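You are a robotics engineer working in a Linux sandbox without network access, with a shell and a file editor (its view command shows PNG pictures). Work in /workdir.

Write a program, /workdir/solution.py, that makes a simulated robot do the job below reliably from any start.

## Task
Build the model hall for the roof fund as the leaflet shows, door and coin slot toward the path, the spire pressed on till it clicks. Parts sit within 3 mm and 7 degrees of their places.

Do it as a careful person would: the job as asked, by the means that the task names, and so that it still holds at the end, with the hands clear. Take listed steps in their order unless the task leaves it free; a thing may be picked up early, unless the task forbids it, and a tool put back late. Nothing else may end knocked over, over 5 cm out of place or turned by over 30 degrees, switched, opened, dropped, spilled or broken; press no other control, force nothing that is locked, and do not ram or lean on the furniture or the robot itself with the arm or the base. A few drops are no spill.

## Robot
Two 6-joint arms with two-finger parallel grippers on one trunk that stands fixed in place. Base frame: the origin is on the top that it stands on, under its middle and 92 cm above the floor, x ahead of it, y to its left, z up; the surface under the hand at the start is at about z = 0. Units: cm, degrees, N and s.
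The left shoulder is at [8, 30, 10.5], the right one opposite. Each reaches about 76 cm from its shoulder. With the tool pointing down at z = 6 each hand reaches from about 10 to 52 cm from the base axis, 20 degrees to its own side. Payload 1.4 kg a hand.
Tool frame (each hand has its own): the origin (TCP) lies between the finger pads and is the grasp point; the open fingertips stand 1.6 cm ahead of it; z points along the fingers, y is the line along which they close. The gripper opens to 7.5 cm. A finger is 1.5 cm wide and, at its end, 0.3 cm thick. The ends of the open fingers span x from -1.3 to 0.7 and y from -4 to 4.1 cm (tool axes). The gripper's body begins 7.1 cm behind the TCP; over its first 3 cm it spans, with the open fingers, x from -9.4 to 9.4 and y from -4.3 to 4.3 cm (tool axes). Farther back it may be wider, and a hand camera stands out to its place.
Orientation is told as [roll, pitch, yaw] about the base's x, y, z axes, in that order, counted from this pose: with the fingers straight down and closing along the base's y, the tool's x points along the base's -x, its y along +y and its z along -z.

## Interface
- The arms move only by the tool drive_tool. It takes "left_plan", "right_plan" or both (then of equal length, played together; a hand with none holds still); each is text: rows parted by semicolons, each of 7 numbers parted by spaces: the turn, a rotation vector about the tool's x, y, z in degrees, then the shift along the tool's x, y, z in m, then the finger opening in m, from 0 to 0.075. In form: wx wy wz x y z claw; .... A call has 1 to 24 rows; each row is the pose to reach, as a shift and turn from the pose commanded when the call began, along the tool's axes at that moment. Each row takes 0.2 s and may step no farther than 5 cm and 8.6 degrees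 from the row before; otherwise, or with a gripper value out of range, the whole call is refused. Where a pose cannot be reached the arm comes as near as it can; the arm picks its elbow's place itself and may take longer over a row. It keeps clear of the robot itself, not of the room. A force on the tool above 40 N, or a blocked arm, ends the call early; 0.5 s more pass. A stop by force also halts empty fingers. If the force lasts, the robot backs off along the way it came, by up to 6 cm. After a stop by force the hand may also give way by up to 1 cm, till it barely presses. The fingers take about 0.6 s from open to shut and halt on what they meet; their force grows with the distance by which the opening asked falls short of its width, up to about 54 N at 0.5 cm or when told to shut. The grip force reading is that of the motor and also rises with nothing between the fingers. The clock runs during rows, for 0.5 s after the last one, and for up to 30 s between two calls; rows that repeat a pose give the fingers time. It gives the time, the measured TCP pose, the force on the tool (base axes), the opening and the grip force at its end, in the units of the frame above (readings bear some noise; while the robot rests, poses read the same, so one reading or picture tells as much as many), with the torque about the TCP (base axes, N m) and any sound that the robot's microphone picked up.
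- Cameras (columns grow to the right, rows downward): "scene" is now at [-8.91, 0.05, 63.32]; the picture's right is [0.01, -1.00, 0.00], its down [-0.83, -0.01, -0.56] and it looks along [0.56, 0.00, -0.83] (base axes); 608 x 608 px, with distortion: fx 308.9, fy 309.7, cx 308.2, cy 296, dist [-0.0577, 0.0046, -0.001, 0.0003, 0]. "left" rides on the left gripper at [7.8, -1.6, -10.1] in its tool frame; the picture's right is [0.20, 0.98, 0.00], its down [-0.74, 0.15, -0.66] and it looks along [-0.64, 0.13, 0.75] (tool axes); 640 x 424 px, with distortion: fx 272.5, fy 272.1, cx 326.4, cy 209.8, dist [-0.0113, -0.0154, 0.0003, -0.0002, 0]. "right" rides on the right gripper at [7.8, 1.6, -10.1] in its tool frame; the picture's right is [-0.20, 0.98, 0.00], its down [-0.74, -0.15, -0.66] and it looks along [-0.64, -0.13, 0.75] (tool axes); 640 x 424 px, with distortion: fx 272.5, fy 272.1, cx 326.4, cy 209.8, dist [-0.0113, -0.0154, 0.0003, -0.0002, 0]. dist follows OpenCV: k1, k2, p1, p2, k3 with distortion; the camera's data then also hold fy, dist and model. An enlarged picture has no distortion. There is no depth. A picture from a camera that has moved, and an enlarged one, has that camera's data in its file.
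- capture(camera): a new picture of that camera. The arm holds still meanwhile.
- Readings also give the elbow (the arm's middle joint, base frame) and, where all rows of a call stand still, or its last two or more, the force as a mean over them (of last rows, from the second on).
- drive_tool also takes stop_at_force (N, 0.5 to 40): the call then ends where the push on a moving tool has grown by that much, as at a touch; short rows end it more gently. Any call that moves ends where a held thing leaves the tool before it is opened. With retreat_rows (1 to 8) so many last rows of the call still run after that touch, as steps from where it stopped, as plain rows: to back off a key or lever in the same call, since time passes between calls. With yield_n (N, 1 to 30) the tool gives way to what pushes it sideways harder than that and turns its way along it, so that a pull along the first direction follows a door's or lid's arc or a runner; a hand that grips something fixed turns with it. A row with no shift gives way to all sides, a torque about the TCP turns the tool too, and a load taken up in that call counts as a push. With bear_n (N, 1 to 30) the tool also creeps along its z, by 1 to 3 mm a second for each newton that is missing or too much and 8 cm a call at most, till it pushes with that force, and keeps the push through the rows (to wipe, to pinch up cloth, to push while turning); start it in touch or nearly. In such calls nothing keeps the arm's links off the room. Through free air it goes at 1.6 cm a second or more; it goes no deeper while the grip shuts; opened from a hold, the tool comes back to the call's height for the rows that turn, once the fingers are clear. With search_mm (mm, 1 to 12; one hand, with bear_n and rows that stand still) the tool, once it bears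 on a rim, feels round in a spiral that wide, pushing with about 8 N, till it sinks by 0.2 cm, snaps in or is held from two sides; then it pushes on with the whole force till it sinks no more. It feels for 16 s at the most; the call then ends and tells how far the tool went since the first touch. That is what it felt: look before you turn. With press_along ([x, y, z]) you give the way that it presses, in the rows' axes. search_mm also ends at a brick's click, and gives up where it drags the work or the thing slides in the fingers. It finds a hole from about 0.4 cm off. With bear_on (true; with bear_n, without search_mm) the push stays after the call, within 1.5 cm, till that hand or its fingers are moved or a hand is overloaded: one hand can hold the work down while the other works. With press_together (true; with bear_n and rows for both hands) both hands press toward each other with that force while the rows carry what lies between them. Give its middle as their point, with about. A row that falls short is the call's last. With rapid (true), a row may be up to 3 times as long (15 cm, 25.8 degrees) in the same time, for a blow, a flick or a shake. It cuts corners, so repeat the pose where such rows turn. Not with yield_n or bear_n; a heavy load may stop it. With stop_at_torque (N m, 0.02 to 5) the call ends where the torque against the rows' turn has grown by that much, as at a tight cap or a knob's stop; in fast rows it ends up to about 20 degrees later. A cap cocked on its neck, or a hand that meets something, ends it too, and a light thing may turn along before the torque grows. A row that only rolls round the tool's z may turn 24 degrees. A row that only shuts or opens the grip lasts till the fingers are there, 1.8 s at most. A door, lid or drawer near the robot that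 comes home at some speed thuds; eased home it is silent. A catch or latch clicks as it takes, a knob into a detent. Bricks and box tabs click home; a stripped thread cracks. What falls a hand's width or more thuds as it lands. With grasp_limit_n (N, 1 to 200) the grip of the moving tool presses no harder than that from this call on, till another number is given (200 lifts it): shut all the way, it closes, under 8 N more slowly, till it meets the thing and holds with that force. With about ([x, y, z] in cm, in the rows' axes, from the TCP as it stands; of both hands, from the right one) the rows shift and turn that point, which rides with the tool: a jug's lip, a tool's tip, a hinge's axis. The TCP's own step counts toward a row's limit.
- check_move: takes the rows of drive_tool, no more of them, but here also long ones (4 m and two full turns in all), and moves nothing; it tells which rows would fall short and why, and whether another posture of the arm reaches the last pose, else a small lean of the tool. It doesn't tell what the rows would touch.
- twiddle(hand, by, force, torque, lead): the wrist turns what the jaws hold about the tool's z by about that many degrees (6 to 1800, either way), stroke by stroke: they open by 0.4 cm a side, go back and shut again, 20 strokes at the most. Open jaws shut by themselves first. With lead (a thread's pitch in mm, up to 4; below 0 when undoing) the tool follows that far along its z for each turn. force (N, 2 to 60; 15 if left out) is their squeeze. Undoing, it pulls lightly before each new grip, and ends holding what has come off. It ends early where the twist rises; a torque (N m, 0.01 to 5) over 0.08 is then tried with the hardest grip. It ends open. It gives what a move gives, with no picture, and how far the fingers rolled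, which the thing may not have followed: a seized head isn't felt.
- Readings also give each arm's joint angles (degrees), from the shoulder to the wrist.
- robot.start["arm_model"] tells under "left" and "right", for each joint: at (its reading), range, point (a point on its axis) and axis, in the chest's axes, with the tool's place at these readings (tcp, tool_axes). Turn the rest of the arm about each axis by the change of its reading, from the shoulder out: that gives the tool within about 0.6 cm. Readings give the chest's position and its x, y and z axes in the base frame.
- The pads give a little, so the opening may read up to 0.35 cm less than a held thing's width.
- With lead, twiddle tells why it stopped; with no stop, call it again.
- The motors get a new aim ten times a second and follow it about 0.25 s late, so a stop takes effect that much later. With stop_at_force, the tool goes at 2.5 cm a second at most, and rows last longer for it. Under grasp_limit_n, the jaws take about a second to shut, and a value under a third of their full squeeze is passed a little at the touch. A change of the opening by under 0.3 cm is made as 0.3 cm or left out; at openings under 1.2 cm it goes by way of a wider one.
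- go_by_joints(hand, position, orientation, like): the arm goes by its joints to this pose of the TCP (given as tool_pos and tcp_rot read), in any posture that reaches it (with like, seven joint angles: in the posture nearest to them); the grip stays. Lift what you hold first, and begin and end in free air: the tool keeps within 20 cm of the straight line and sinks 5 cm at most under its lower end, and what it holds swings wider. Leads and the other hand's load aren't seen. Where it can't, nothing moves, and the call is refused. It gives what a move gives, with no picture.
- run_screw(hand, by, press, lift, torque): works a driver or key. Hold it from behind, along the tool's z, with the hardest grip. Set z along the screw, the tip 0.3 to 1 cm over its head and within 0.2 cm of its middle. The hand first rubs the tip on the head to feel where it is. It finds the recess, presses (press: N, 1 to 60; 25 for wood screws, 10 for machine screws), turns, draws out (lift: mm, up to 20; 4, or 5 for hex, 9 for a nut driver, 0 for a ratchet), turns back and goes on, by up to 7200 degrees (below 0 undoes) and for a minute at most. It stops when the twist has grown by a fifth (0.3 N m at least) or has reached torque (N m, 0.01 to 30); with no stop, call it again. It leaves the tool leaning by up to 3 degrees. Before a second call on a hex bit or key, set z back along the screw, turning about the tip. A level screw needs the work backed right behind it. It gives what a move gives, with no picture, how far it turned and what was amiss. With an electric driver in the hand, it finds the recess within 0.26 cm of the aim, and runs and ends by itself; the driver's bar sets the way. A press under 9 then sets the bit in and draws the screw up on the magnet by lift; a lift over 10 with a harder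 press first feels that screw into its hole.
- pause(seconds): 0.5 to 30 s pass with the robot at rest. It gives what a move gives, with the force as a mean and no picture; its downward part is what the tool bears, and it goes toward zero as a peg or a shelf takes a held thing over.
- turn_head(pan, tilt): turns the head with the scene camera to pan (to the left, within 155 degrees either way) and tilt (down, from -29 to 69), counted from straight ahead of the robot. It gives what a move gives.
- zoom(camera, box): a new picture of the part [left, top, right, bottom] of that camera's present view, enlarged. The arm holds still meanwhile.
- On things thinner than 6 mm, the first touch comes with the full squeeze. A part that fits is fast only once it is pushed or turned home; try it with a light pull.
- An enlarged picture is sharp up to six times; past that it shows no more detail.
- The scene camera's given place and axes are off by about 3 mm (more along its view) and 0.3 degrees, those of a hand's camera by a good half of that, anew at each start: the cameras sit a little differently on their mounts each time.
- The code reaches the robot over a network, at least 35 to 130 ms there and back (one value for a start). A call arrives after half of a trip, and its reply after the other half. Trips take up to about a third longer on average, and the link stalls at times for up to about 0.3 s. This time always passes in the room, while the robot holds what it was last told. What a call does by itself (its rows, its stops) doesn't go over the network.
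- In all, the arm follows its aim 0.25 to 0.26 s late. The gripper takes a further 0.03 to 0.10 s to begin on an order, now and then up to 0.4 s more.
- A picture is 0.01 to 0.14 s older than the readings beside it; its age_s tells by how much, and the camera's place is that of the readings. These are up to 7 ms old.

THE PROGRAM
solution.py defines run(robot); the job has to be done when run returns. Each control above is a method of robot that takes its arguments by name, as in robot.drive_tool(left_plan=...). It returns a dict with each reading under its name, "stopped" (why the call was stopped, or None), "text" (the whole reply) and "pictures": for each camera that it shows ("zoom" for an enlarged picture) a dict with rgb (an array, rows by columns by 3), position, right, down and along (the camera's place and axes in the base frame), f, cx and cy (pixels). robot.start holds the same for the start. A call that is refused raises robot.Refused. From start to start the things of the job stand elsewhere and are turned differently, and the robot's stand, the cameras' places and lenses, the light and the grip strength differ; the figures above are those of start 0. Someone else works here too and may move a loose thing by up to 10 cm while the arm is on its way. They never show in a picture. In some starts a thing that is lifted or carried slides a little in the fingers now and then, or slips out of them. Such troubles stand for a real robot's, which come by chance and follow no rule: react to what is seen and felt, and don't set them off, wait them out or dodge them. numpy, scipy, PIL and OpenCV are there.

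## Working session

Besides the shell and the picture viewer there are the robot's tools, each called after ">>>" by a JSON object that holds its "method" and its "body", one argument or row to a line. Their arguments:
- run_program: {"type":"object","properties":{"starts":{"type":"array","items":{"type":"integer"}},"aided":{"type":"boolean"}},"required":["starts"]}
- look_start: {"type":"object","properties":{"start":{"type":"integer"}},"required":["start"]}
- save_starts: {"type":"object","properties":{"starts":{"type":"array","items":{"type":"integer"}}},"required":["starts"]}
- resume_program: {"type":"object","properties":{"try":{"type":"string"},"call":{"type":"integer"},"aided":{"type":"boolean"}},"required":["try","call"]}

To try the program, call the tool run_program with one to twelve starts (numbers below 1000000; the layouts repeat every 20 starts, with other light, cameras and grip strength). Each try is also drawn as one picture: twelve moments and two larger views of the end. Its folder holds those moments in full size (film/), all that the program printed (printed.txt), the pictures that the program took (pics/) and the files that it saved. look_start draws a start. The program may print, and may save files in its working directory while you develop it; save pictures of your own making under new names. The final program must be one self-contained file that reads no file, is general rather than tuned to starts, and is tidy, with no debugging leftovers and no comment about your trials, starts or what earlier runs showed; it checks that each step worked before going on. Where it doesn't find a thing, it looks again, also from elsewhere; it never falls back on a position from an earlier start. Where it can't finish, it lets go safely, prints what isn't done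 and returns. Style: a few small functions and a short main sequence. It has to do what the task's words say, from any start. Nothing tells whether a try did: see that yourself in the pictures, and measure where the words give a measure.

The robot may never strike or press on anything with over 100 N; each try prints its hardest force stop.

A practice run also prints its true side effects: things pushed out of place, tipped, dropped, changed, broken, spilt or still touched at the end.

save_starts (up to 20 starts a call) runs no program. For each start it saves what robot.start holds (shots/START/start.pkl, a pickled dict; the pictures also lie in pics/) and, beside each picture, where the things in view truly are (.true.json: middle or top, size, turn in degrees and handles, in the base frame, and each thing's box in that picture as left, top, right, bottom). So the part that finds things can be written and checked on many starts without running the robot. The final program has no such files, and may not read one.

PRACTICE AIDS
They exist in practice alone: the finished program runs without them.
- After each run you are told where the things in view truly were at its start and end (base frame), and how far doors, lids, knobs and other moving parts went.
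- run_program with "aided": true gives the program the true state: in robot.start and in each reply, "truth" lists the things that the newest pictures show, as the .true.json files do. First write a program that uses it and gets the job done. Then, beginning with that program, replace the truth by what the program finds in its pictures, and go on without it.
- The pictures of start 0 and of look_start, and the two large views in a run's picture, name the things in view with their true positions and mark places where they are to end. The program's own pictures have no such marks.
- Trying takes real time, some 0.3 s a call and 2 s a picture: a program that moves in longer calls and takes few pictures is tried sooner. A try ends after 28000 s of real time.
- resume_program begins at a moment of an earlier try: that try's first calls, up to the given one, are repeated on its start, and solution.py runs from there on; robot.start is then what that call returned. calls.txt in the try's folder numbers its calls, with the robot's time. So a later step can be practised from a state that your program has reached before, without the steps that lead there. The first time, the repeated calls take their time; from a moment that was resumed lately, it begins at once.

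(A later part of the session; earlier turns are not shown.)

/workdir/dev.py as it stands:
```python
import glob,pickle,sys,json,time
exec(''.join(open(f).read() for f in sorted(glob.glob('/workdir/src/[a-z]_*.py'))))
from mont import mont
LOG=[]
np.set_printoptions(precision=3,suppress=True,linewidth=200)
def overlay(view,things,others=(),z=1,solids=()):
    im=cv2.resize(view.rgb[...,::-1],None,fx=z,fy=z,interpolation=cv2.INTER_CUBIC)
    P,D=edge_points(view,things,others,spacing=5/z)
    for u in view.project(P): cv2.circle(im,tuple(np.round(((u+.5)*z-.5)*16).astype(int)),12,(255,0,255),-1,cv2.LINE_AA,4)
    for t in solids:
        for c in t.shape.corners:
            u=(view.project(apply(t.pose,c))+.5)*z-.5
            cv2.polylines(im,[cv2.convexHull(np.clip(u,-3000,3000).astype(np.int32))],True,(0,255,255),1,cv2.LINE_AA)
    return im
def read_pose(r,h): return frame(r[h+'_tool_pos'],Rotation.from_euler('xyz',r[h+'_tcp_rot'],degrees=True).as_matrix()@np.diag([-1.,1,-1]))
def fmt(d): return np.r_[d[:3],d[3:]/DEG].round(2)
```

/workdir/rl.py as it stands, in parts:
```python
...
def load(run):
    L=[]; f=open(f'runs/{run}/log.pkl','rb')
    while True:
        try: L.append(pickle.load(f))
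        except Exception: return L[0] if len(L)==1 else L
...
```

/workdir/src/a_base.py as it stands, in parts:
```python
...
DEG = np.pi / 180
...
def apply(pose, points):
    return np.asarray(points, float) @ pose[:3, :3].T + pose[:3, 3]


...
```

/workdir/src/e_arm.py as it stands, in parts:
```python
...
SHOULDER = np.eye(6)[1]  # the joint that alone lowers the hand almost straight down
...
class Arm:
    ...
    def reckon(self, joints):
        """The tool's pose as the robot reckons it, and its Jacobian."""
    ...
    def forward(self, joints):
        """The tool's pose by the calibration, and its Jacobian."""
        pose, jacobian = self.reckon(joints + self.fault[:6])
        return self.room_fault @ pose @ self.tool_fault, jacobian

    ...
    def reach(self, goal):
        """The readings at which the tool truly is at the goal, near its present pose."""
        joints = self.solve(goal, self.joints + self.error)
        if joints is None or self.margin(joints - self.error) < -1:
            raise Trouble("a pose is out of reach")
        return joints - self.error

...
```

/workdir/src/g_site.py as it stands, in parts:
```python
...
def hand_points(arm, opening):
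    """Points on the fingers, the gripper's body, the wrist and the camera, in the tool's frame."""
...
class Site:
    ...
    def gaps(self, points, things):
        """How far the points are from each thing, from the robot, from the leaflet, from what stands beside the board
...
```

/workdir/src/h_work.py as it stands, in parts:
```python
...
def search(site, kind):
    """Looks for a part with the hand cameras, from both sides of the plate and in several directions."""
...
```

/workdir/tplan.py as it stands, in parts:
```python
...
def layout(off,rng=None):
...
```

```bash
cd /workdir; cat src/i_place.py src/j_main.py devlog.py devrun.py; cat rl.py tplan.py t17.py
```

```text
# ---------------------------------------------------------------- placing

def sight(site, arm, seat, close=False):
    """Looks at the held part and its seat; gives the part's pose at the mouth of the seat."""
    mouth, corners = raised(seat.pose(site), seat.depth), arm.part.shape.outline
    about = np.vstack([apply(arm.load, corners), apply(raised(mouth, -0.6), corners)])
    views = site.look(arm, about if close else None, seat.marks(site))
    for mate in seat.mates(site) if close else []:
        site.refit(arm, views, mate, *((ON_SEAT, (6, 4, 2)) if seat.in_holder else (BUILT_IN, (3, 2))))
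    site.check_hold(arm, views)
    return raised(seat.pose(site), seat.depth)


def side_miss(arm, mouth):
    """How far the held part's foot would miss the mouth if the shoulder lowered it."""
    turn = (mouth[2, 3] - arm.load[2, 3]) / arm.forward(arm.joints)[1][2, 1]
    there = arm.forward(arm.joints + arm.error + SHOULDER * turn)[0] @ arm.hold
    foot = arm.part.foot * (KINDS[arm.part.kind].period > 1)
    LOG.append(("miss", offset(there, mouth), arm.load[2, 3] - mouth[2, 3])) #dev
    return norm((apply(there, foot) - apply(mouth, foot))[:, :2], axis=1).max()


def line_up(site, arm, seat, bias):
    """Brings the held part over the mouth of its seat, so that the shoulder alone can put it in."""
    for _ in range(5):
        mouth = bias @ sight(site, arm, seat, close=True)
        height, miss = arm.load[2, 3] - mouth[2, 3], side_miss(arm, mouth)
        if miss < 0.07 and height < 1.5:
            break
        if miss > 0.4 or not 0.35 < height < 1.5:
            arm.settle(arm.reach(arm.over(mouth @ inv(arm.hold), 1.0)))
        for _ in range(3):
            if side_miss(arm, mouth) > 0.045:
                arm.settle(arm.trim(mouth), WRIST)
    return mouth


def enter(site, arm, seat):
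    """Gets the held part's foot into its seat. A picture tells least about the way along the line of sight,
    so that is where it tries next if the foot stalls on the rim."""
    way, ray, side = min(seat.depth, 0.6), unit((arm.load - arm.pose @ arm.mount)[:3, 3] * (1, 1, 0)), 0
    for bias in (0, 0.13, -0.13, 0.26, -0.26):
        mouth = line_up(site, arm, seat, frame(ray * bias * side))
        arm.dip(arm.load[2, 3] - mouth[2, 3] + way)
        for force in (5, 8, 11):
            if mouth[2, 3] - arm.load[2, 3] < 0.7 * way:
                arm.push(force)
                LOG.append(("pushed", force, mouth[2, 3] - arm.load[2, 3], arm.force)) #dev
        arm.relax()
        mouth = sight(site, arm, seat, close=True)
        sunk = mouth[2, 3] - arm.load[2, 3]
        LOG.append(("entered", offset(mouth, arm.load))) #dev
        if sunk > 0.7 * way - 0.1:
            return
        side = side or np.sign(sunk - 0.05)
        arm.dip(-0.9)
    raise Trouble(f"the {seat.kind} did not go into its place")


def lower(site, arm, seat):
    """Slides the held part home, with a tremor where it sticks."""
    height, stuck = arm.load[2, 3] - seat.pose(site)[2, 3], 0
    while height > 0.08 and stuck < (4 if height > 0.3 else 2 if height > 0.15 else 1):
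        if stuck:
            arm.push(2 + 2 * stuck)
            arm.relax()
        else:
            arm.glide(raised(seat.pose(site), max(height - 2.2, -0.2)) @ inv(arm.hold), pace=0.2)
        site.look(arm, needed=False)
        LOG.append(("lowered", offset(seat.pose(site), arm.load), stuck)) #dev
        before, height = height, arm.load[2, 3] - seat.pose(site)[2, 3]
        stuck = stuck + 1 if height > before - 0.1 else 0
    if height > 0.6:
        raise Trouble(f"the {seat.kind} sticks on its way in")


def press(arm):
    """Presses the held part down, harder and harder, till it clicks."""
    for force in (6, 10, 13, 16, 19, 22, 24, 26, 28, 30, 30):
        if not arm.clicked:
            arm.push(force)
            LOG.append(("pressed", arm.clicked, force, arm.force)) #dev
    arm.relax()
    if not arm.clicked:
        raise Trouble(f"the {arm.part.kind} did not click")


def release(arm, width):
    """Opens the fingers and lifts them clear of the part."""
    part, grasp = arm.part, inv(arm.hold)
    arm.relax()
    part.pose = arm.load
    arm.part, part.held, arm.sag = None, False, SAG.copy()
    arm.grip(width + 1)
    arm.rise(clear_height(part, part.pose, grasp))


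def shows_seated(site, view, part, seat):
    """Whether a head camera view shows the part in its seat."""
    motion, found = fit([view], [part], site.standing, part.pose, ON_SEAT, (6, 3, 2))
    miss = offset(seat.pose(site), motion @ part.pose)
    LOG.append(("placed (head) " + seat.kind, found, miss)) #dev
    return found > 0.6 * KINDS[part.kind].contrast and norm(miss[:3]) < 0.25


def check_facing(site, part):
    """Sees whether a part that had fallen stands the right way round."""
    guesses = spins(part)
    best = likeliest(site, site.survey()[0], guesses)
    if best is not guesses[0]:
        part.pose = best.pose
        raise Trouble(f"the {part.kind} faces the wrong way")


def check_seated(site, arm, part, seat):
    """Sees whether the part has come to rest in its seat: by the hand camera and, if that leaves doubt, by the head camera."""
    views, seen_at = site.look(arm, part.outline, seat.marks(site), needed=False), part.pose
    part.sunk = part.shape.sunk if seat.depth else 0
    if seat.in_holder or not seat.depth:
        part.strayed = not see(site, arm, views, part)
        if part.strayed:
            raise Trouble(f"the {part.kind} did not stay where it was put")
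        return
    part.pose = seat.pose(site)
    shows = site.refit(arm, views, part, SEATED) > 0.55
    miss, seen_at = offset(seat.nominal(site), part.pose), part.pose if shows else seen_at
    LOG.append(("placed " + seat.kind, LOG.last[3], miss)) #dev
    part.pose = seat.pose(site)
    if arm.clicked or shows and norm(miss[:3]) < 0.25 and norm(miss[3:5]) < 2.5 * DEG:
        site.refit(arm, views, part, BUILT_IN, (5, 3, 2))
    elif not shows_seated(site, site.survey()[0], part, seat):
        part.pose = seen_at
        raise Trouble(f"the {seat.kind} does not sit in its place")


def place(site, arm, seat, width):
    part = arm.part
    site.check_hold(arm, site.look(arm, needed=False))
    site.approach(arm, raised(seat.pose(site), seat.depth + 1) @ inv(arm.hold))
    mouth = sight(site, arm, seat)
    if arm.load[2, 3] > mouth[2, 3] + 4.5:
        arm.glide(frame(arm.pose[:3, 2] * (-1, -1, 0)) @ raised(mouth, 3) @ inv(arm.hold), pace=0.6)
        mouth = sight(site, arm, seat)
    arm.glide(arm.over(mouth @ inv(arm.hold), 1.0), pace=0.5)
    if seat.depth:
        enter(site, arm, seat)
    lower(site, arm, seat)
    if seat.base == "tower":
        press(arm)
    arm.clicked &= seat.base == "tower"
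    release(arm, width)
    check_seated(site, arm, part, seat)


def withdraw(site, arm, seat):
    """Takes the held part back out of a seat that it may be in."""
    arm.relax()
    height = seat.pose(site)[2, 3] + seat.depth + 1.5 - arm.load[2, 3]
    arm.rise(np.clip(height, 0.5, seat.depth + 1.5))


def set_down(site, arm, seat, width):
    """Lowers the held part onto a seat as well as it is known to lie in the fingers, and lets go."""
    goal = seat.pose(site) @ inv(arm.hold)
    site.approach(arm, raised(goal, seat.depth + 1))
    site.look(arm, needed=False)
    arm.glide(raised(goal, seat.depth + 1))
    site.look(arm, needed=False)
    arm.glide(goal, pace=0.2)
    release(arm, width)


def lower_to_rest(site, arm):
    """Lowers the held part straight down till it bears on something."""
    with contextlib.suppress(Trouble):
        for _ in range(25):
            if site.gaps(apply(arm.load, arm.part.shape.outline), site.standing).min() < 0.2:
                break
            arm.dip(0.8)


# ---------------------------------------------------------------- the leaflet's steps

FRONT, BACK = HOUSE_X - POST_X, HOUSE_X + POST_X
LEAFLET = [Seat("post", "plate", (x, y, 0.6), 1.4, yaw) for x, y, yaw in
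           ((BACK, -POST_Y, 180), (BACK, POST_Y, -90), (FRONT, -POST_Y, 90), (FRONT, POST_Y, 0))] + [
    Seat("short wall", "plate", (HOUSE_X, POST_Y, 2), 6.6, 90),
    Seat("short wall", "plate", (HOUSE_X, -POST_Y, 2), 6.6, 90),
    Seat("long wall", "plate", (BACK, 0, 2), 6.6),
    Seat("door wall", "plate", (FRONT, 0, 2), 6.6),
    Seat("step", "plate", (-3.05, 0, 1.5), 0.5),
    Seat("roof", "plate", (HOUSE_X, 0, 7.8), 0.8),
    Seat("chimney", "roof", (2.6, -5.2, 4.2), 1.0),
    Seat("tower", "roof", (0, 0, 5.39), 1.0),
    Seat("spire", "tower", (0, 0, 3.8), 1.0),
    Seat("sign", "plate", (-5.6, -6.6, 0.5), 1.5),
    Seat("tree", "plate", (-5.6, 6.6, 0.5), 1.5)]


def transfer(site, part, arm, grasp, width, seat):
    """Takes a part to a seat. If it won't go in at three tries, it is put back."""
    site.park(arm.other)
    site.failed.append((part.kind, arm, grasp))
    pick(site, arm, part, grasp, width)
    origin = present_seat(site, part)
    left = seat if seat.in_grooves and norm(part.pose[:2, 3] - seat.pose(site)[:2, 3]) < 1 else None
    for attempt, goal in [(place, seat)] * 3 + [(place, origin)] * 2 + [(set_down, origin)] * 2:
        try:
            if left:
                withdraw(site, arm, left)
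            attempt(site, arm, goal, width)
            break
        except Trouble as trouble:
            LOG.append(("trouble", "held: " + str(trouble))) #dev
            if not arm.still_holds():
                raise
            print("Trying anew:", trouble)
            left = goal
    if goal is origin:
        raise Trouble(f"the {part.kind} was put back")
    site.failed.pop()


def fit_in(site, seat):
    if not any(part.kind == seat.kind for part in site.loose):
        search(site, seat.kind)
    for _ in range(6):
        part, *way, goal = best_move(site, seat)
        transfer(site, part, *way, goal)
        if goal.place == seat.place and (goal.yaw - seat.yaw) % KINDS[seat.kind].period == 0:
            if part.fell:
                check_facing(site, part)
            site.loose.remove(part)
            site.built.append(part)
            return
    raise Trouble(f"the {seat.kind} did not get to its place")


def clear_hands(site):
    """Lets go, with a held part lowered till it rests, and gets the hands up from the work."""
    for arm in site.arms:
        if arm.still_holds():
            lower_to_rest(site, arm)
            release(arm, arm.width)
        elif norm(arm.joints - PARKED) > 10 * DEG:
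            arm.grip(max(arm.opening, arm.width + 1))
            arm.rise(2)


def build(site, seat, afresh):
    """Builds one part in. After a mishap it clears the hands, looks at the board anew and tries again."""
    for _ in range(6):
        try:
            if afresh or any(part.strayed for part in site.loose):
                clear_hands(site)
                take_stock(site)
            return fit_in(site, seat)
        except Trouble as trouble:
            print("Trying anew:", trouble)
            LOG.append(("trouble", str(trouble))) #dev
            afresh = True
    raise Trouble(f"the {seat.kind} could not be built in")


def begin(site):
    for arm in site.arms:
        for joints in (arm.joints - SHOULDER * 20 * DEG, PARKED):
            if not arm.anchor(joints):
                arm.drive([joints])
    site.find_plate()
    take_stock(site)
    site.holders = [Holder(part) for part in site.standing if part.kind in SLOTS]
    for arm in site.arms:
        site.calibrate(arm)


def inspect(site):
    """A last look at the hall; tells what is not in its place."""
    take_stock(site) #dev
    view = site.survey()[0]
    amiss = [part.kind for part, seat in zip(site.built[1:], LEAFLET)
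             if len(edge_points(view, [part], site.built)[0]) > 60 and not shows_seated(site, view, part, seat)]
    print("Not seen in its place: " + ", ".join(amiss) if amiss else "The hall is built.")


def run(robot):
    site = Site(robot)
    try:
        begin(site)
        for before, seat in zip(LEAFLET[:1] + LEAFLET, LEAFLET):
            LOG.append(("step", LEAFLET.index(seat), max(a.reply["t"] for a in site.arms), time.process_time())) #dev
            if dev_skip(site, seat): continue #dev
            build(site, seat, afresh=seat.base != before.base)
        inspect(site)
    except Trouble as trouble:
        missing = [seat.kind for seat in LEAFLET[len(site.built[1:]):]]
        print(f"Given up: {trouble}. Not built in: {', '.join(missing) or 'nothing'}.")
        with contextlib.suppress(Trouble):
            clear_hands(site)


import pickle, time, traceback
def plain(v):
    if isinstance(v, View):
        d = {k: x for k, x in v.__dict__.items() if k not in ("image", "rgb")}
        return {"view": dict(d, jpg=cv2.imencode(".jpg", v.rgb, [cv2.IMWRITE_JPEG_QUALITY, 97, cv2.IMWRITE_JPEG_SAMPLING_FACTOR, cv2.IMWRITE_JPEG_SAMPLING_FACTOR_444])[1])}
    if isinstance(v, Thing):
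        return {"thing": (v.kind, v.pose, v.held, 2 * np.abs(v.shape.corners[0][:, 1]).min() + 0.3, v.strayed)}
    return [plain(x) for x in v] if isinstance(v, (list, tuple)) else v
class Log:
    def append(self, entry):
        self.last = entry
        with open("log.pkl", "ab") as file:
            pickle.dump(plain(entry), file)
LOG = Log()

DROP = []
def dev_skip(site, seat):
    key = site.robot.start["left_tool_pos"] + site.robot.start["right_tool_pos"]
    todo, drops = next((job for pos, job in PARTS if norm(np.array(pos) - key) < 0.03), (range(15), DROPS))
    if todo == range(15) and drops == "random":
        rng = np.random.default_rng(int(abs(np.array(key)).sum() * 100))
        drops = [rng.choice([0, 1, 2, 3, 4, 5, 7]), rng.choice([8, 10, 11, 12]), rng.choice([10, 11, 13, 14])]
    DROP[:] = [1] * (LEAFLET.index(seat) in drops)
    return LEAFLET.index(seat) not in todo
_place = place
def place(site, arm, seat, width):
    if DROP:
        DROP.clear()
        h = 3 + 4 * (arm.reply["t"] * 7.3 % 1)
        up = arm.command - SHOULDER * h / -arm.forward(arm.joints)[1][2, 1]
        arm.drive([up])
        with contextlib.suppress(Trouble):
            arm.drive([up - SHOULDER * 8 * DEG], width + 1.5)
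        raise Trouble(f"PRACTICE DROP of the {seat.kind}")
    _place(site, arm, seat, width)
_build = build
def build(site, seat, afresh):
    try:
        _build(site, seat, afresh)
    except Trouble as trouble:
        if not PARTS or seat.kind == "post": raise
        print("FAILED", trouble)
        clear_hands(site)
_run = run
def run(robot):
    try:
        _run(robot)
    except Exception:
        print(traceback.format_exc()[-300:])
        LOG.append(("trouble", traceback.format_exc()))
from dev import *
def unplain(v):
    if isinstance(v,dict) and 'view' in v:
        w=View.__new__(View); w.__dict__.update(v['view']); w.rgb=cv2.imdecode(w.jpg,1) if 'jpg' in v['view'] else w.rgb; w.image=cv2.GaussianBlur(w.rgb.astype(np.float32),(0,0),.8); w.image*=130/w.image.mean(); return w
    if isinstance(v,dict) and 'thing' in v:
        k,p,h=v['thing'][:3]; t=Thing(k,SHAPES[k] if k in KINDS else finger_shape(v['thing'][3] if len(v['thing'])>3 else 0,.15),p); t.held=h; t.strayed=len(v['thing'])>4 and v['thing'][4]; return t
    return [unplain(x) for x in v] if isinstance(v,list) else v
def load(run):
    L=[]; f=open(f'runs/{run}/log.pkl','rb')
    while True:
        try: L.append(pickle.load(f))
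        except Exception: return L[0] if len(L)==1 else L
def show(L,a=0,b=None):
    for i,e in list(enumerate(L))[a:b]:
        k=e[0]
        if k=='drive': print(i,'drive',e[1][0],len(e[2]),'q',(e[3]/DEG).round(1),'q-c',((e[3]-e[2][-1])/DEG).round(2),'w',e[4],'F',e[5],e[6] or '')
        elif k=='look': print(i,'look f=%d found %.2f'%(e[2]['view']['f'],e[4]),'err',(e[6]/DEG).round(2))
        elif k=='refit': print(i,'  refit',e[1],'%.2f'%e[3],fmt(e[4]))
        elif k=='plan': print(i,'PLAN',round(e[1],2),e[2] and (e[2][:2],'lean %.0f'%(np.arcsin(-e[2][2][2,0])/DEG)))
        elif k in('find','survey','show','print'): pass
        else: print(i,k,*[fmt(x) if isinstance(x,np.ndarray) and x.shape==(6,) else np.round(x,3) if not isinstance(x,str) else x for x in e[1:]])
def ov(L,i,z=1):
    e=unplain(L[i]); v,T=(e[2],e[3]) if e[0]=='look' else (e[1],e[2])
    return overlay(v,[t for t in T if t.kind!='hand'],T,z)
def sheet(L,idx,cols=3,w=640,raw=False,out='pics/m.png'): mont([unplain(L[i][2]).rgb[...,::-1].copy() if raw else ov(L,i) for i in idx],cols,w,out,idx)
if __name__=='__main__': show(load(sys.argv[1]),*map(int,sys.argv[2:]))
def sheet2(L,idx,cols=2,w=900):
    """overlay with the refits that follow each look"""
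    ims=[]
    for i in idx:
        while L[i][0]!='look': i-=1
        e=unplain(L[i]); v,T=e[2],e[3]; j=i+1
        while L[j][0] in('refit','look') and not(L[j][0]=='look' and j>i+1):
            if L[j][0]=='refit':
                p=min([t for t in T if t.kind==L[j][1].replace('held ','')],key=lambda t:norm(t.pose[:3,3]-L[j][2][:3,3])); p.pose=L[j][2]
            j+=1
        ims.append(overlay(v,[t for t in T if t.kind!='hand'],T,w/640))
    mont(ims,cols,w,'pics/m.png',idx)
from dev import *
import dev
def layout(off,rng=None):
    class R: start=pickle.load(open('shots/0/start.pkl','rb'))
    S=Site(R); S.ground=2; S.board=np.array([[19.9,36.6],[19.9,-26.1],[53.4,-26.1],[53.4,36.6]])+off
    mk=lambda k,x,y:Thing(k,SHAPES[k],upright(x+off[0],y+off[1],2))
    S.plate=mk('plate',29.3,5.2); S.built=[S.plate]
    S.loose=[mk(*a) for a in [('post',23.8,-9.8),('post',23.8,-15.3),('post',29.3,-9.8),('post',29.3,-15.3),('door wall',23.8,25.2),('long wall',29.8,25.2),('short wall',35.8,21.2),('short wall',35.8,30.7),('roof',44.3,-15.3),('tower',45.8,31.2),('chimney',45.8,19.2),('step',45.8,11.2),('sign',23.8,-21.8),('tree',30.3,-21.8),('spire',45.8,25.2)]]
    S.holders=[Holder(p) for p in S.standing if p.kind in SLOTS]
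    if rng is not None:
        for a in S.arms:
            a.fault=rng.normal(0,1,18)*FAULTS; a.tool_fault,a.room_fault=(twist(s,np.zeros(3)) for s in a.fault[6:].reshape(2,6))
    return S
T=[time.time()]
def fake(S,p,a,g,w,seat):
    ang=lambda P:(np.arctan2(-P[0,1],P[1,1])/DEG).round(); lean=lambda P:np.arctan2(-P[2,0],-P[2,2])/DEG; P=seat.pose(S)
    print('   %-10s %.1f %s w%.1f lean %.0f->%.0f yaw %.0f->%.0f to'%(p.kind,LOG[-1][1],a.side[0],w,lean(p.pose@g),lean(P@g),ang(p.pose@g),ang(P@g)),'holder' if seat.in_holder else 'd%.1f'%seat.depth,apply(P,p.shape.middle).round(),'%.0fs'%(time.time()-T[0]),flush=True)
    p.pose=P; p.sunk=p.shape.sunk if seat.depth else 0; T[0]=time.time()
dev.transfer=fake; dev.check_facing=lambda *a:None
if __name__=='__main__':
  for off in eval(sys.argv[1]):
    S=layout(np.array(off[:2]),np.random.default_rng(off[2]) if len(off)>2 else None); print(off)
    for seat in LEAFLET[slice(*map(int,sys.argv[2:] or [15]))]:
        try: fit_in(S,seat)
        except Trouble as e: print('   !!!!',e)
from tplan import *
D=pickle.load(open('drops.pkl','rb')); first=pickle.load(open('first.pkl','rb'))
R={**pickle.load(open('pics/d0.pkl','rb')),**pickle.load(open('pics/d1.pkl','rb'))}
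OFF={0:(0,0),1:(0,-10),2:(0,0),4:(0,5),6:(0,0),7:(0,0),9:(-5,5),11:(-5,10)}
for i in eval(sys.argv[1]):
    s,_,e=D[i]; kind=str(e[1]); S=layout(np.array(OFF[s])); conv=S.plate.pose@inv(first[s][0][1])
    stay=[conv@t['thing'][1] for t in e[5] if t['thing'][0]==kind]
    p=[q for q in S.loose if q.kind==kind and all(norm(q.pose[:3,3]-P[:3,3])>1 for P in stay)][0]
    p.pose=conv@R[i]; p.sunk=0; p.fell=True
    if KINDS[kind].period==1: p.pose=turned_about(p,(0,0,np.arctan2(p.pose[2,1],p.pose[2,0]))).pose
    print(i,kind,p.middle.round(),p.pose[2,:3].round(2),flush=True)
    for seat in LEAFLET:
        other=[q for q in S.loose if q.kind==seat.kind and q is not p]
        if other:
            other[0].pose=seat.pose(S); S.loose.remove(other[0]); S.built.append(other[0]); continue
        T[0]=time.time()
        try: fit_in(S,seat)
        except Trouble as e: print('   !!!!',e,'%.0fs'%(time.time()-T[0]))
        break
```

```bash
cd /workdir; export OMP_NUM_THREADS=1 OPENBLAS_NUM_THREADS=1; cat > an18.py <<'EOF'
from rl import *
from tplan import layout
S=layout(np.zeros(2))
import re
for s in range(12):
    L=load(f'018_start{s}')
    for i,e in enumerate(L):
        if e[0]=='drive' and ('out of reach' in e[7] or e[6]):
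            arm=S.arms[e[1]=='right']
            m=re.search(r'[^.\n]*out of reach[^\n]*',e[7])
            P=arm.reckon(e[3])[0]; G=arm.reckon(e[2][-1])[0]
            print(s,i,e[1][0],'q',(e[3]/DEG).round(),'tcp',P[:3,3].round(),'goal',G[:3,3].round(),(e[2][-1]/DEG).round(), e[6] or '', '|', m.group(0)[:260] if m else '')
EOF
python3 an18.py
```

```text
0 493 r q [ 88. -58. 140.  58. 108.  22.] tcp [ 10. -15.  13.] goal [ 10. -14.  12.] [114. -51. 142.  60. 116. -40.]  | right hand out of reach, approached as far as the arm can: row 11 (row 11: the arm would meet the robot's body; short by 0.1 cm and 4.0 degrees)
0 522 l q [103.  41.  82.  55. 123. -67.] tcp [  9. -14.   3.] goal [  9. -14.   3.] [103.  41.  81.  55. 123. -66.]  | left hand out of reach, approached as far as the arm can: row 3 (row 3: the arm would meet the robot's body; short by 0.3 cm and 1.0 degrees)
0 565 r q [ 65. -57. 138.  55.  93.   8.] tcp [ 13. -15.  14.] goal [ 12. -14.  13.] [ 76. -55. 141.  62.  83. -82.]  | right hand out of reach, approached as far as the arm can: row 9 (row 9: the arm would meet the robot's body; short by 0.1 cm and 3.0 degrees)
0 574 r q [ 64. -62. 137.  55.  92.   5.] tcp [ 13. -15.  16.] goal [ 12. -14.  13.] [ 76. -55. 141.  62.  82. -89.]  | right hand out of reach, approached as far as the arm can: row 2 (row 2: the arm would meet the robot's body; short by 0.2 cm and 5.0 degrees)
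0 583 r q [ 63. -62. 136.  56.  91.   2.] tcp [ 13. -16.  16.] goal [ 12. -14.  13.] [ 76. -54. 140.  63.  82. -90.]  | right hand out of reach, approached as far as the arm can: row 2 (row 2: the arm would meet the robot's body; short by 0.3 cm and 5.0 degrees)
0 672 r q [124.  -8. 147.  58. 124. -54.] tcp [ 10. -14.   4.] goal [ 10. -14.   4.] [124.  -8. 148.  57. 125. -54.]  | right hand out of reach, approached as far as the arm can: row 4 (row 4: the arm would meet the robot's body; short by 0.6 cm and 1.0 degrees)
1 342 r q [ 71. -48. 134.  62.  93.   6.] tcp [ 11. -16.  13.] goal [  9. -15.  11.] [117. -56. 146.  61. 114. -46.]  | right hand out of reach, approached as far as the arm can: row 10 (row 10: the arm would meet the robot's body; short by 0.5 cm and 8.0 degrees)
1 359 r q [132. -19. 149.  61. 123. -54.] tcp [  8. -14.   6.] goal [ 10. -15.   4.] [128. -13. 150.  59. 123. -59.]  | right hand out of reach, approached as far as the arm can: row 2 (row 2: the arm would meet the robot's body; short by 0.3 cm and 1.0 degrees)
1 403 l q [ 96.  48.  62.  76. 121. -72.] tcp [ 14. -14.   7.] goal [ 14. -15.   5.] [ 96.  53.  57.  78. 122. -72.]  | left hand out of reach, approached as far as the arm can: row 14 (row 14: the arm would meet the robot's body; short by 0.6 cm and 1.0 degrees)
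1 467 r q [ 72. -60. 140.  55.  99.  16.] tcp [ 12. -15.  14.] goal [ 11. -15.  11.] [113. -62. 150.  58. 117. -52.]  | right hand out of reach, approached as far as the arm can: row 8 (row 8: the arm would meet the robot's body; short by 0.4 cm and 7.0 degrees)
1 480 r q [128. -30. 152.  58. 125. -61.] tcp [  9. -14.   7.] goal [ 10. -14.   6.] [128. -24. 152.  58. 124. -62.]  | right hand out of reach, approached as far as the arm can: row 12 (row 12: the arm would meet the robot's body; short by 0.9 cm and 5.0 degrees)
2 447 l q [ 90.  49.  62.  75. 135. -70.] tcp [ 21. -14.   9.] goal [ 21. -15.   6.] [ 90.  55.  57.  77. 136. -70.]  | left hand out of reach, approached as far as the arm can: row 12 (row 12: the arm would meet the other arm; short by 0.3 cm and 0.0 degrees)
2 464 l q [ 90.  49.  62.  75. 134. -71.] tcp [ 21. -14.   9.] goal [ 21. -14.   7.] [ 90.  55.  57.  77. 135. -71.]  | left hand out of reach, approached as far as the arm can: row 13 (row 13: the arm would meet the other arm; short by 0.8 cm and 1.0 degrees)
2 486 l q [ 88.  49.  61.  73. 125. -76.] tcp [ 21. -14.   7.] goal [ 21. -15.   5.] [ 88.  52.  60.  73. 125. -76.]  | left hand out of reach, approached as far as the arm can: row 1 (row 1: the arm would meet the other arm; short by 0.7 cm and 1.0 degrees)
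2 508 l q [ 87.  48.  61.  72. 120. -78.] tcp [ 21. -15.   6.] goal [ 21. -15.   5.] [ 87.  50.  61.  72. 121. -78.]  | left hand out of reach, approached as far as the arm can: row 4 (row 4: the arm would meet the other arm; short by 0.3 cm and 0.0 degrees)
2 525 l q [ 89.  48.  62.  74. 130. -74.] tcp [ 21. -14.   8.] goal [ 21. -14.   7.] [ 89.  52.  59.  75. 131. -74.]  | left hand out of reach, approached as far as the arm can: row 15 (row 15: the arm would meet the other arm; short by 0.5 cm and 1.0 degrees)
2 547 l q [ 87.  49.  61.  73. 121. -78.] tcp [ 21. -14.   6.] goal [ 21. -15.   5.] [ 87.  50.  61.  72. 121. -78.]  | left hand out of reach, approached as far as the arm can: row 6 (row 6: the arm would meet the other arm; short by 0.5 cm and 1.0 degrees)
3 550 l q [ 77. -63. 140.  58. 105.  22.] tcp [12. 16. 14.] goal [12. 15. 12.] [107. -58. 146.  59. 118. -44.]  | left hand out of reach, approached as far as the arm can: row 10 (row 10: the arm would meet the robot's body; short by 0.3 cm and 7.0 degrees)
3 570 r q [ 98.  44.  69.  68. 122. -84.] tcp [12. 16.  7.] goal [12. 16.  6.] [ 98.  45.  68.  69. 123. -84.]  | right hand out of reach, approached as far as the arm can: row 15 (row 15: the arm would meet the robot's body; short by 0.3 cm and 0.0 degrees)
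3 589 l q [115. -12. 145.  61. 121. -60.] tcp [12. 14.  6.] goal [13. 14.  5.] [111. -12. 146.  59. 122. -67.]  | left hand out of reach, approached as far as the arm can: row 2 (row 2: the arm would meet the robot's body; short by 0.3 cm and 1.0 degrees)
3 608 l q [111. -15. 145.  60. 118. -66.] tcp [12. 14.  5.] goal [13. 14.  5.] [109. -14. 146.  59. 119. -70.]  | left hand out of reach, approached as far as the arm can: row 3 (row 3: the arm would meet the robot's body; short by 0.4 cm and 1.0 degrees)
4 389 l q [116. -44. 155.  47. 128. -92.] tcp [12. 10. 10.] goal [12. 12.  4.] [115. -21. 156.  48. 127. -92.]  | left hand out of reach, approached as far as the arm can: row 12 (row 12: the arm would meet the robot's body; short by 1.0 cm and 4.0 degrees)
4 403 l q [116. -45. 156.  48. 128. -91.] tcp [12. 10. 10.] goal [12. 12.  4.] [115. -21. 156.  48. 127. -92.]  | left hand out of reach, approached as far as the arm can: row 11 (row 11: the arm would meet the robot's body; short by 0.9 cm and 4.0 degrees)
4 417 l q [117. -43. 155.  47. 129. -91.] tcp [12. 10.  9.] goal [12. 12.  4.] [115. -21. 156.  48. 127. -92.]  | left hand out of reach, approached as far as the arm can: row 11 (row 11: the arm would meet the robot's body; short by 0.7 cm and 3.0 degrees)
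4 431 l q [117. -43. 155.  48. 128. -91.] tcp [12. 10. 10.] goal [12. 12.  4.] [115. -21. 156.  48. 127. -92.]  | left hand out of reach, approached as far as the arm can: row 11 (row 11: the arm would meet the robot's body; short by 0.8 cm and 3.0 degrees)
11 153 r q [  86.   46.   56.   83.   65. -106.] tcp [ 6. 16.  5.] goal [ 6. 16.  4.] [  86.   46.   60.   78.   64. -106.]  | right hand out of reach, approached as far as the arm can: row 3 (row 3: the arm would meet the robot's body; short by 0.5 cm and 0.0 degrees)
11 172 r q [  86.   46.   56.   83.   65. -106.] tcp [ 6. 15.  5.] goal [ 6. 16.  4.] [  86.   46.   60.   78.   64. -106.]  | right hand out of reach, approached as far as the arm can: row 3 (row 3: the arm would meet the robot's body; short by 0.4 cm and 0.0 degrees)
11 191 r q [  86.   46.   57.   82.   64. -107.] tcp [ 6. 15.  5.] goal [ 6. 16.  4.] [  86.   46.   60.   78.   64. -106.]  | right hand out of reach, approached as far as the arm can: row 3 (row 3: the arm would meet the robot's body; short by 0.5 cm and 0.0 degrees)
11 341 r q [ 89.  40.  65.  67.  74. -77.] tcp [ 7. 16.  5.] goal [ 6. 17.  5.] [ 89.  41.  65.  67.  74. -77.]  | right hand out of reach, approached as far as the arm can: row 6 (row 6: the arm would meet the robot's body; short by 0.4 cm and 0.0 degrees)
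11 345 r q [ 89.  40.  65.  67.  74. -77.] tcp [ 7. 16.  5.] goal [ 7. 17.  5.] [ 89.  41.  66.  67.  74. -78.]  | right hand out of reach, approached as far as the arm can: row 2 (row 2: the arm would meet the robot's body; short by 0.4 cm and 0.0 degrees)
11 349 r q [ 89.  41.  65.  67.  74. -77.] tcp [ 7. 16.  5.] goal [ 7. 16.  5.] [ 89.  41.  66.  67.  74. -78.]  | right hand out of reach, approached as far as the arm can: row 2 (row 2: the arm would meet the robot's body; short by 0.4 cm and 0.0 degrees)
11 353 r q [ 89.  41.  65.  67.  74. -77.] tcp [ 7. 16.  5.] goal [ 7. 16.  5.] [ 89.  41.  66.  67.  74. -78.]  | right hand out of reach, approached as far as the arm can: row 2 (row 2: the arm would meet the robot's body; short by 0.3 cm and 0.0 degrees)
11 357 r q [ 89.  41.  66.  67.  74. -77.] tcp [ 6. 16.  5.] goal [ 6. 16.  5.] [ 89.  41.  66.  67.  74. -78.]  | right hand out of reach, approached as far as the arm can: row 2 (row 2: the arm would meet the robot's body; short by 0.4 cm and 0.0 degrees)
11 360 r q [ 89.  40.  65.  67.  74. -77.] tcp [ 7. 16.  5.] goal [ 7. 16.  5.] [ 89.  41.  66.  67.  74. -78.]  | right hand out of reach, approached as far as the arm can: row 3 (row 3: the arm would meet the robot's body; short by 0.4 cm and 0.0 degrees)
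11 363 r q [ 89.  40.  65.  67.  74. -78.] tcp [ 7. 16.  5.] goal [ 7. 16.  5.] [ 89.  41.  66.  67.  74. -78.]  | right hand out of reach, approached as far as the arm can: row 2 (row 2: the arm would meet the robot's body; short by 0.3 cm and 0.0 degrees)
11 369 r q [ 89.  40.  65.  67.  74. -78.] tcp [ 7. 16.  5.] goal [ 7. 16.  4.] [ 89.  43.  65.  67.  74. -78.]  | right hand out of reach, approached as far as the arm can: row 1 (row 1: the arm would meet the robot's body; short by 0.3 cm and 1.0 degrees)
11 371 r q [ 89.  40.  65.  67.  74. -78.] tcp [ 7. 16.  5.] goal [ 7. 16.  5.] [ 89.  41.  66.  67.  74. -78.]  | right hand out of reach, approached as far as the arm can: row 2 (row 2: the arm would meet the robot's body; short by 0.3 cm and 0.0 degrees)
11 375 r q [ 89.  40.  65.  67.  74. -78.] tcp [ 7. 16.  5.] goal [ 7. 16.  4.] [ 89.  43.  65.  67.  74. -78.]  | right hand out of reach, approached as far as the arm can: row 1 (row 1: the arm would meet the robot's body; short by 0.3 cm and 1.0 degrees)
11 377 r q [ 89.  40.  65.  67.  74. -78.] tcp [ 7. 16.  5.] goal [ 7. 16.  5.] [ 89.  41.  66.  67.  74. -78.]  | right hand out of reach, approached as far as the arm can: row 2 (row 2: the arm would meet the robot's body; short by 0.3 cm and 0.0 degrees)
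11 381 r q [ 89.  40.  65.  67.  74. -78.] tcp [ 7. 16.  5.] goal [ 7. 16.  4.] [ 89.  43.  65.  67.  74. -78.]  | right hand out of reach, approached as far as the arm can: row 1 (row 1: the arm would meet the robot's body; short by 0.3 cm and 1.0 degrees)
11 383 r q [ 89.  40.  65.  67.  74. -78.] tcp [ 7. 16.  5.] goal [ 7. 16.  5.] [ 89.  41.  66.  67.  74. -78.]  | right hand out of reach, approached as far as the arm can: row 2 (row 2: the arm would meet the robot's body; short by 0.4 cm and 0.0 degrees)
11 386 r q [ 89.  40.  65.  67.  74. -78.] tcp [ 7. 16.  5.] goal [ 7. 16.  4.] [ 89.  43.  65.  67.  74. -78.]  | right hand out of reach, approached as far as the arm can: row 1 (row 1: the arm would meet the robot's body; short by 0.4 cm and 1.0 degrees)
11 388 r q [ 89.  40.  65.  67.  74. -78.] tcp [ 7. 16.  5.] goal [ 7. 16.  5.] [ 89.  41.  66.  67.  74. -78.]  | right hand out of reach, approached as far as the arm can: row 2 (row 2: the arm would meet the robot's body; short by 0.3 cm and 0.0 degrees)
11 392 r q [ 89.  40.  65.  67.  74. -78.] tcp [ 7. 16.  5.] goal [ 7. 16.  4.] [ 89.  43.  65.  67.  74. -78.]  | right hand out of reach, approached as far as the arm can: row 1 (row 1: the arm would meet the robot's body; short by 0.4 cm and 1.0 degrees)
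11 394 r q [ 89.  40.  65.  67.  74. -78.] tcp [ 7. 16.  5.] goal [ 7. 16.  5.] [ 89.  41.  66.  67.  74. -78.]  | right hand out of reach, approached as far as the arm can: row 2 (row 2: the arm would meet the robot's body; short by 0.3 cm and 0.0 degrees)
11 397 r q [ 89.  40.  65.  67.  74. -78.] tcp [ 7. 16.  5.] goal [ 7. 16.  4.] [ 89.  43.  65.  67.  74. -78.]  | right hand out of reach, approached as far as the arm can: row 1 (row 1: the arm would meet the robot's body; short by 0.3 cm and 1.0 degrees)
11 399 r q [ 89.  40.  65.  67.  74. -78.] tcp [ 7. 16.  5.] goal [ 7. 16.  5.] [ 89.  41.  66.  67.  74. -78.]  | right hand out of reach, approached as far as the arm can: row 2 (row 2: the arm would meet the robot's body; short by 0.4 cm and 0.0 degrees)
```

```bash
cd /workdir; export OMP_NUM_THREADS=1 OPENBLAS_NUM_THREADS=1; cat > an19.py <<'EOF'
from rl import *
from tplan import layout
S=layout(np.zeros(2))
L=load('018_start7')
for i,e in enumerate(L):
    if e[0] in('plan',): print(i,e[1],e[2][:2]); 
    if e[0]=='trouble': print(i,e[1])
    if e[0]=='drive' and i<140: print(i,e[1][0],len(e[2]),(e[3]/DEG).round())
EOF
python3 an19.py | head -70; python3 - <<'EOF'
import pickle
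r=pickle.load(open('/workdir/shots/0/start.pkl','rb'))
print(r['arm_model']['left']); print([k for k in r])
EOF
```

```text
19 l 2 [-25. -17. 104.  41.  90.   0.]
20 l 17 [47. -6. 97. 72. 90.  1.]
23 l 2 [47. -6. 97. 72. 90.  1.]
24 l 17 [ 40.  -0.  93.  70.  90. -50.]
27 l 2 [ 41.  -0.  93.  70.  90. -50.]
28 l 24 [ 50. -16. 105.  71.  87.  35.]
29 l 7 [ 52. -19. 107.  71.  86.  51.]
32 l 2 [ 51. -19. 107.  71.  86.  50.]
33 l 24 [ 53.   5.  86.  69.  89. -70.]
34 l 7 [ 54.  11.  82.  69.  89. -91.]
37 l 2 [ 54.  11.  82.  69.  89. -91.]
38 l 24 [-13. -14. 101.  44.  89. -14.]
39 l 7 [-25. -17. 104.  39.  89.  -1.]
40 r 2 [-25. -17. 104.  41.  90.   0.]
41 r 24 [57. 12. 78. 73. 89.  1.]
44 r 2 [57. 12. 78. 73. 89.  1.]
45 r 22 [ 63. -14.  69.  73.  89.  52.]
48 r 2 [ 62. -20.  69.  73.  89.  52.]
49 r 24 [ 55.  -5.  89.  71.  90. -37.]
50 r 7 [ 54.  -2.  92.  71.  91. -53.]
53 r 2 [ 54.  -2.  92.  71.  91. -53.]
54 r 24 [52. 28. 54. 77. 89. 71.]
55 r 7 [52. 34. 49. 78. 89. 92.]
58 r 2 [52. 34. 48. 78. 89. 92.]
59 r 24 [-14. -10.  96.  45.  90.  14.]
60 r 7 [-25. -17. 104.  39.  90.   1.]
63 2.74524968025625 ['post', 'left']
64 l 2 [-25. -18. 105.  39.  89.  -1.]
65 l 24 [ 51.  12.  71.  68. 102.  56.]
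66 l 12 [ 69. -10.  62.  75. 105.  70.]
71 the post is not where it was
72 l 4 [ 69. -10.  62.  75. 106.  70.]
73 l 10 [ 69.  -4.  50.  81. 106.  70.]
74 l 2 [ 69.  -7.  50.  81. 106.  70.]
75 l 24 [-14. -16.  98.  44.  93.   9.]
76 l 6 [-25. -17. 104.  39.  91.   1.]
80 3.2913479643938484 ['post', 'left']
81 l 2 [-25. -17. 104.  39.  91.   1.]
82 l 24 [53. 24. 63. 73. 97. 57.]
83 l 14 [66. -2. 55. 80. 98. 67.]
88 the post is not where it was
89 l 4 [66. -2. 55. 80. 98. 67.]
90 l 10 [66.  5. 41. 87. 98. 67.]
91 l 2 [66.  1. 41. 87. 98. 67.]
92 l 24 [-12. -14.  95.  47.  92.  11.]
93 l 7 [-25. -17. 104.  39.  91.   1.]
97 3.576234486587245 ['post', 'left']
98 l 2 [-24. -17. 104.  39.  91.   1.]
99 l 24 [ 53.  11.  74.  65. 109.  58.]
100 l 14 [ 73. -12.  67.  71. 114.  72.]
105 the post is not where it was
106 l 4 [ 73. -12.  67.  71. 114.  73.]
107 l 10 [ 72.  -7.  56.  77. 114.  72.]
108 l 3 [ 73. -12.  56.  77. 115.  73.]
109 l 24 [-14. -16.  99.  44.  94.   9.]
110 l 6 [-25. -17. 104.  39.  91.   1.]
114 3.8016507220071425 ['post', 'left']
115 l 2 [-25. -17. 104.  39.  91.   1.]
116 l 24 [ 63.  19.  75.  69.  97. -85.]
117 l 7 [  77.   25.   70.   75.   99. -100.]
121 l 7 [  77.   30.   70.   75.   99. -102.]
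126 l 11 [  77.   29.   78.   66.   99. -102.]
131 l 18 [  76.   28.   79.   66.  100. -102.]
132 l 7 [  76.   29.   79.   66.  100. -102.]
137 l 4 [  76.   29.   79.   66.  100. -102.]
138 l 12 [  76.   29.   74.   71.  100. -102.]
196 2.4783819344442195 ['post', 'left']
288 3.184143894700582 ['short wall', 'left']
314 held: PRACTICE DROP of the short wall
316 PRACTICE DROP of the short wall
{'at': [0.64, 25.17, 0.0, 75.89, 79.29, 89.29, 0.97], 'range': [[-148.0, 173.0], [-88.0, 118.0], [0.0, 0.0], [2.0, 175.0], [-88.0, 88.0], [2.0, 178.0], [-118.0, 118.0]], 'point': [[6.0, 30.0, -4.09], [8.0, 29.98, 0.0], [8.0, 29.98, 0.0], [19.23, 29.85, 23.9], [44.42, 29.57, 25.09], [48.33, 29.53, 17.66], [44.36, 29.53, 14.16]], 'axis': [[0.0, 0.0, -1.0], [0.0112, 0.9999, 0.0], [0.0, 0.0, 0.0], [0.0112, 0.9999, 0.0], [0.0112, 0.9999, 0.0], [0.9999, -0.0112, -0.0061], [0.0062, 0.0123, 0.9999]], 'slides': [False, False, False, False, False, False, False], 'tcp': [39.87, 29.34, 1.09], 'tool_axes': [[-1.0, -0.0058, 0.0063], [-0.0059, 0.9999, -0.0123], [-0.0062, -0.0123, -0.9999]]}
['stopped', 'text', 't', 'left_tool_pos', 'left_tcp_rot', 'left_contact_force', 'left_torque', 'left_width', 'left_grip_force', 'left_joint angles', 'left_elbow', 'right_tool_pos', 'right_tcp_rot', 'right_contact_force', 'right_torque', 'right_width', 'right_grip_force', 'right_joint angles', 'right_elbow', 'chest position', 'chest axes', 'head pan, tilt', 'pictures', 'arm_model']
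```

```bash
cd /workdir; ls runs/018_start0 runs/018_start0/film | head -30; export OMP_NUM_THREADS=1 OPENBLAS_NUM_THREADS=1; cat > an20.py <<'EOF'
from rl import *
from tplan import layout
S=layout(np.zeros(2)); a=S.arms[0]
pts=hand_points(a,3.4)
q=np.radians([69,30,62,75,105,70])
for lift in (40,30,20,10,0):
    P=apply(a.forward(q-SHOULDER*lift*DEG)[0],pts); print(lift,S.gaps(P,[]).round(1),P.min(0).round(),P.max(0).round())
EOF
python3 an20.py
```

```text
runs/018_start0:
calls.txt
film
film.png
log.pkl
pics
printed.txt
solution.py

runs/018_start0/film:
00_0s.png
01_24s.png
02_55s.png
03_102s.png
04_173s.png
05_248s.png
06_313s.png
07_438s.png
08_635s.png
09_800s.png
10_880s.png
11_975s.png
40 [ 1.4 47.9 28.5 35.7] [ 4. -2. 38.] [22. 18. 57.]
30 [ 0.8 43.7 23.3 30.1] [ 6. -7. 32.] [24. 11. 53.]
20 [ 3.7 39.5 18.2 23.9] [  8. -10.  26.] [26.  5. 49.]
10 [ 4.  35.5 15.7 17.2] [  9. -13.  19.] [28.  0. 43.]
0 [ 4.  31.7 12.4 10.2] [ 10. -16.  12.] [29. -4. 36.]
```

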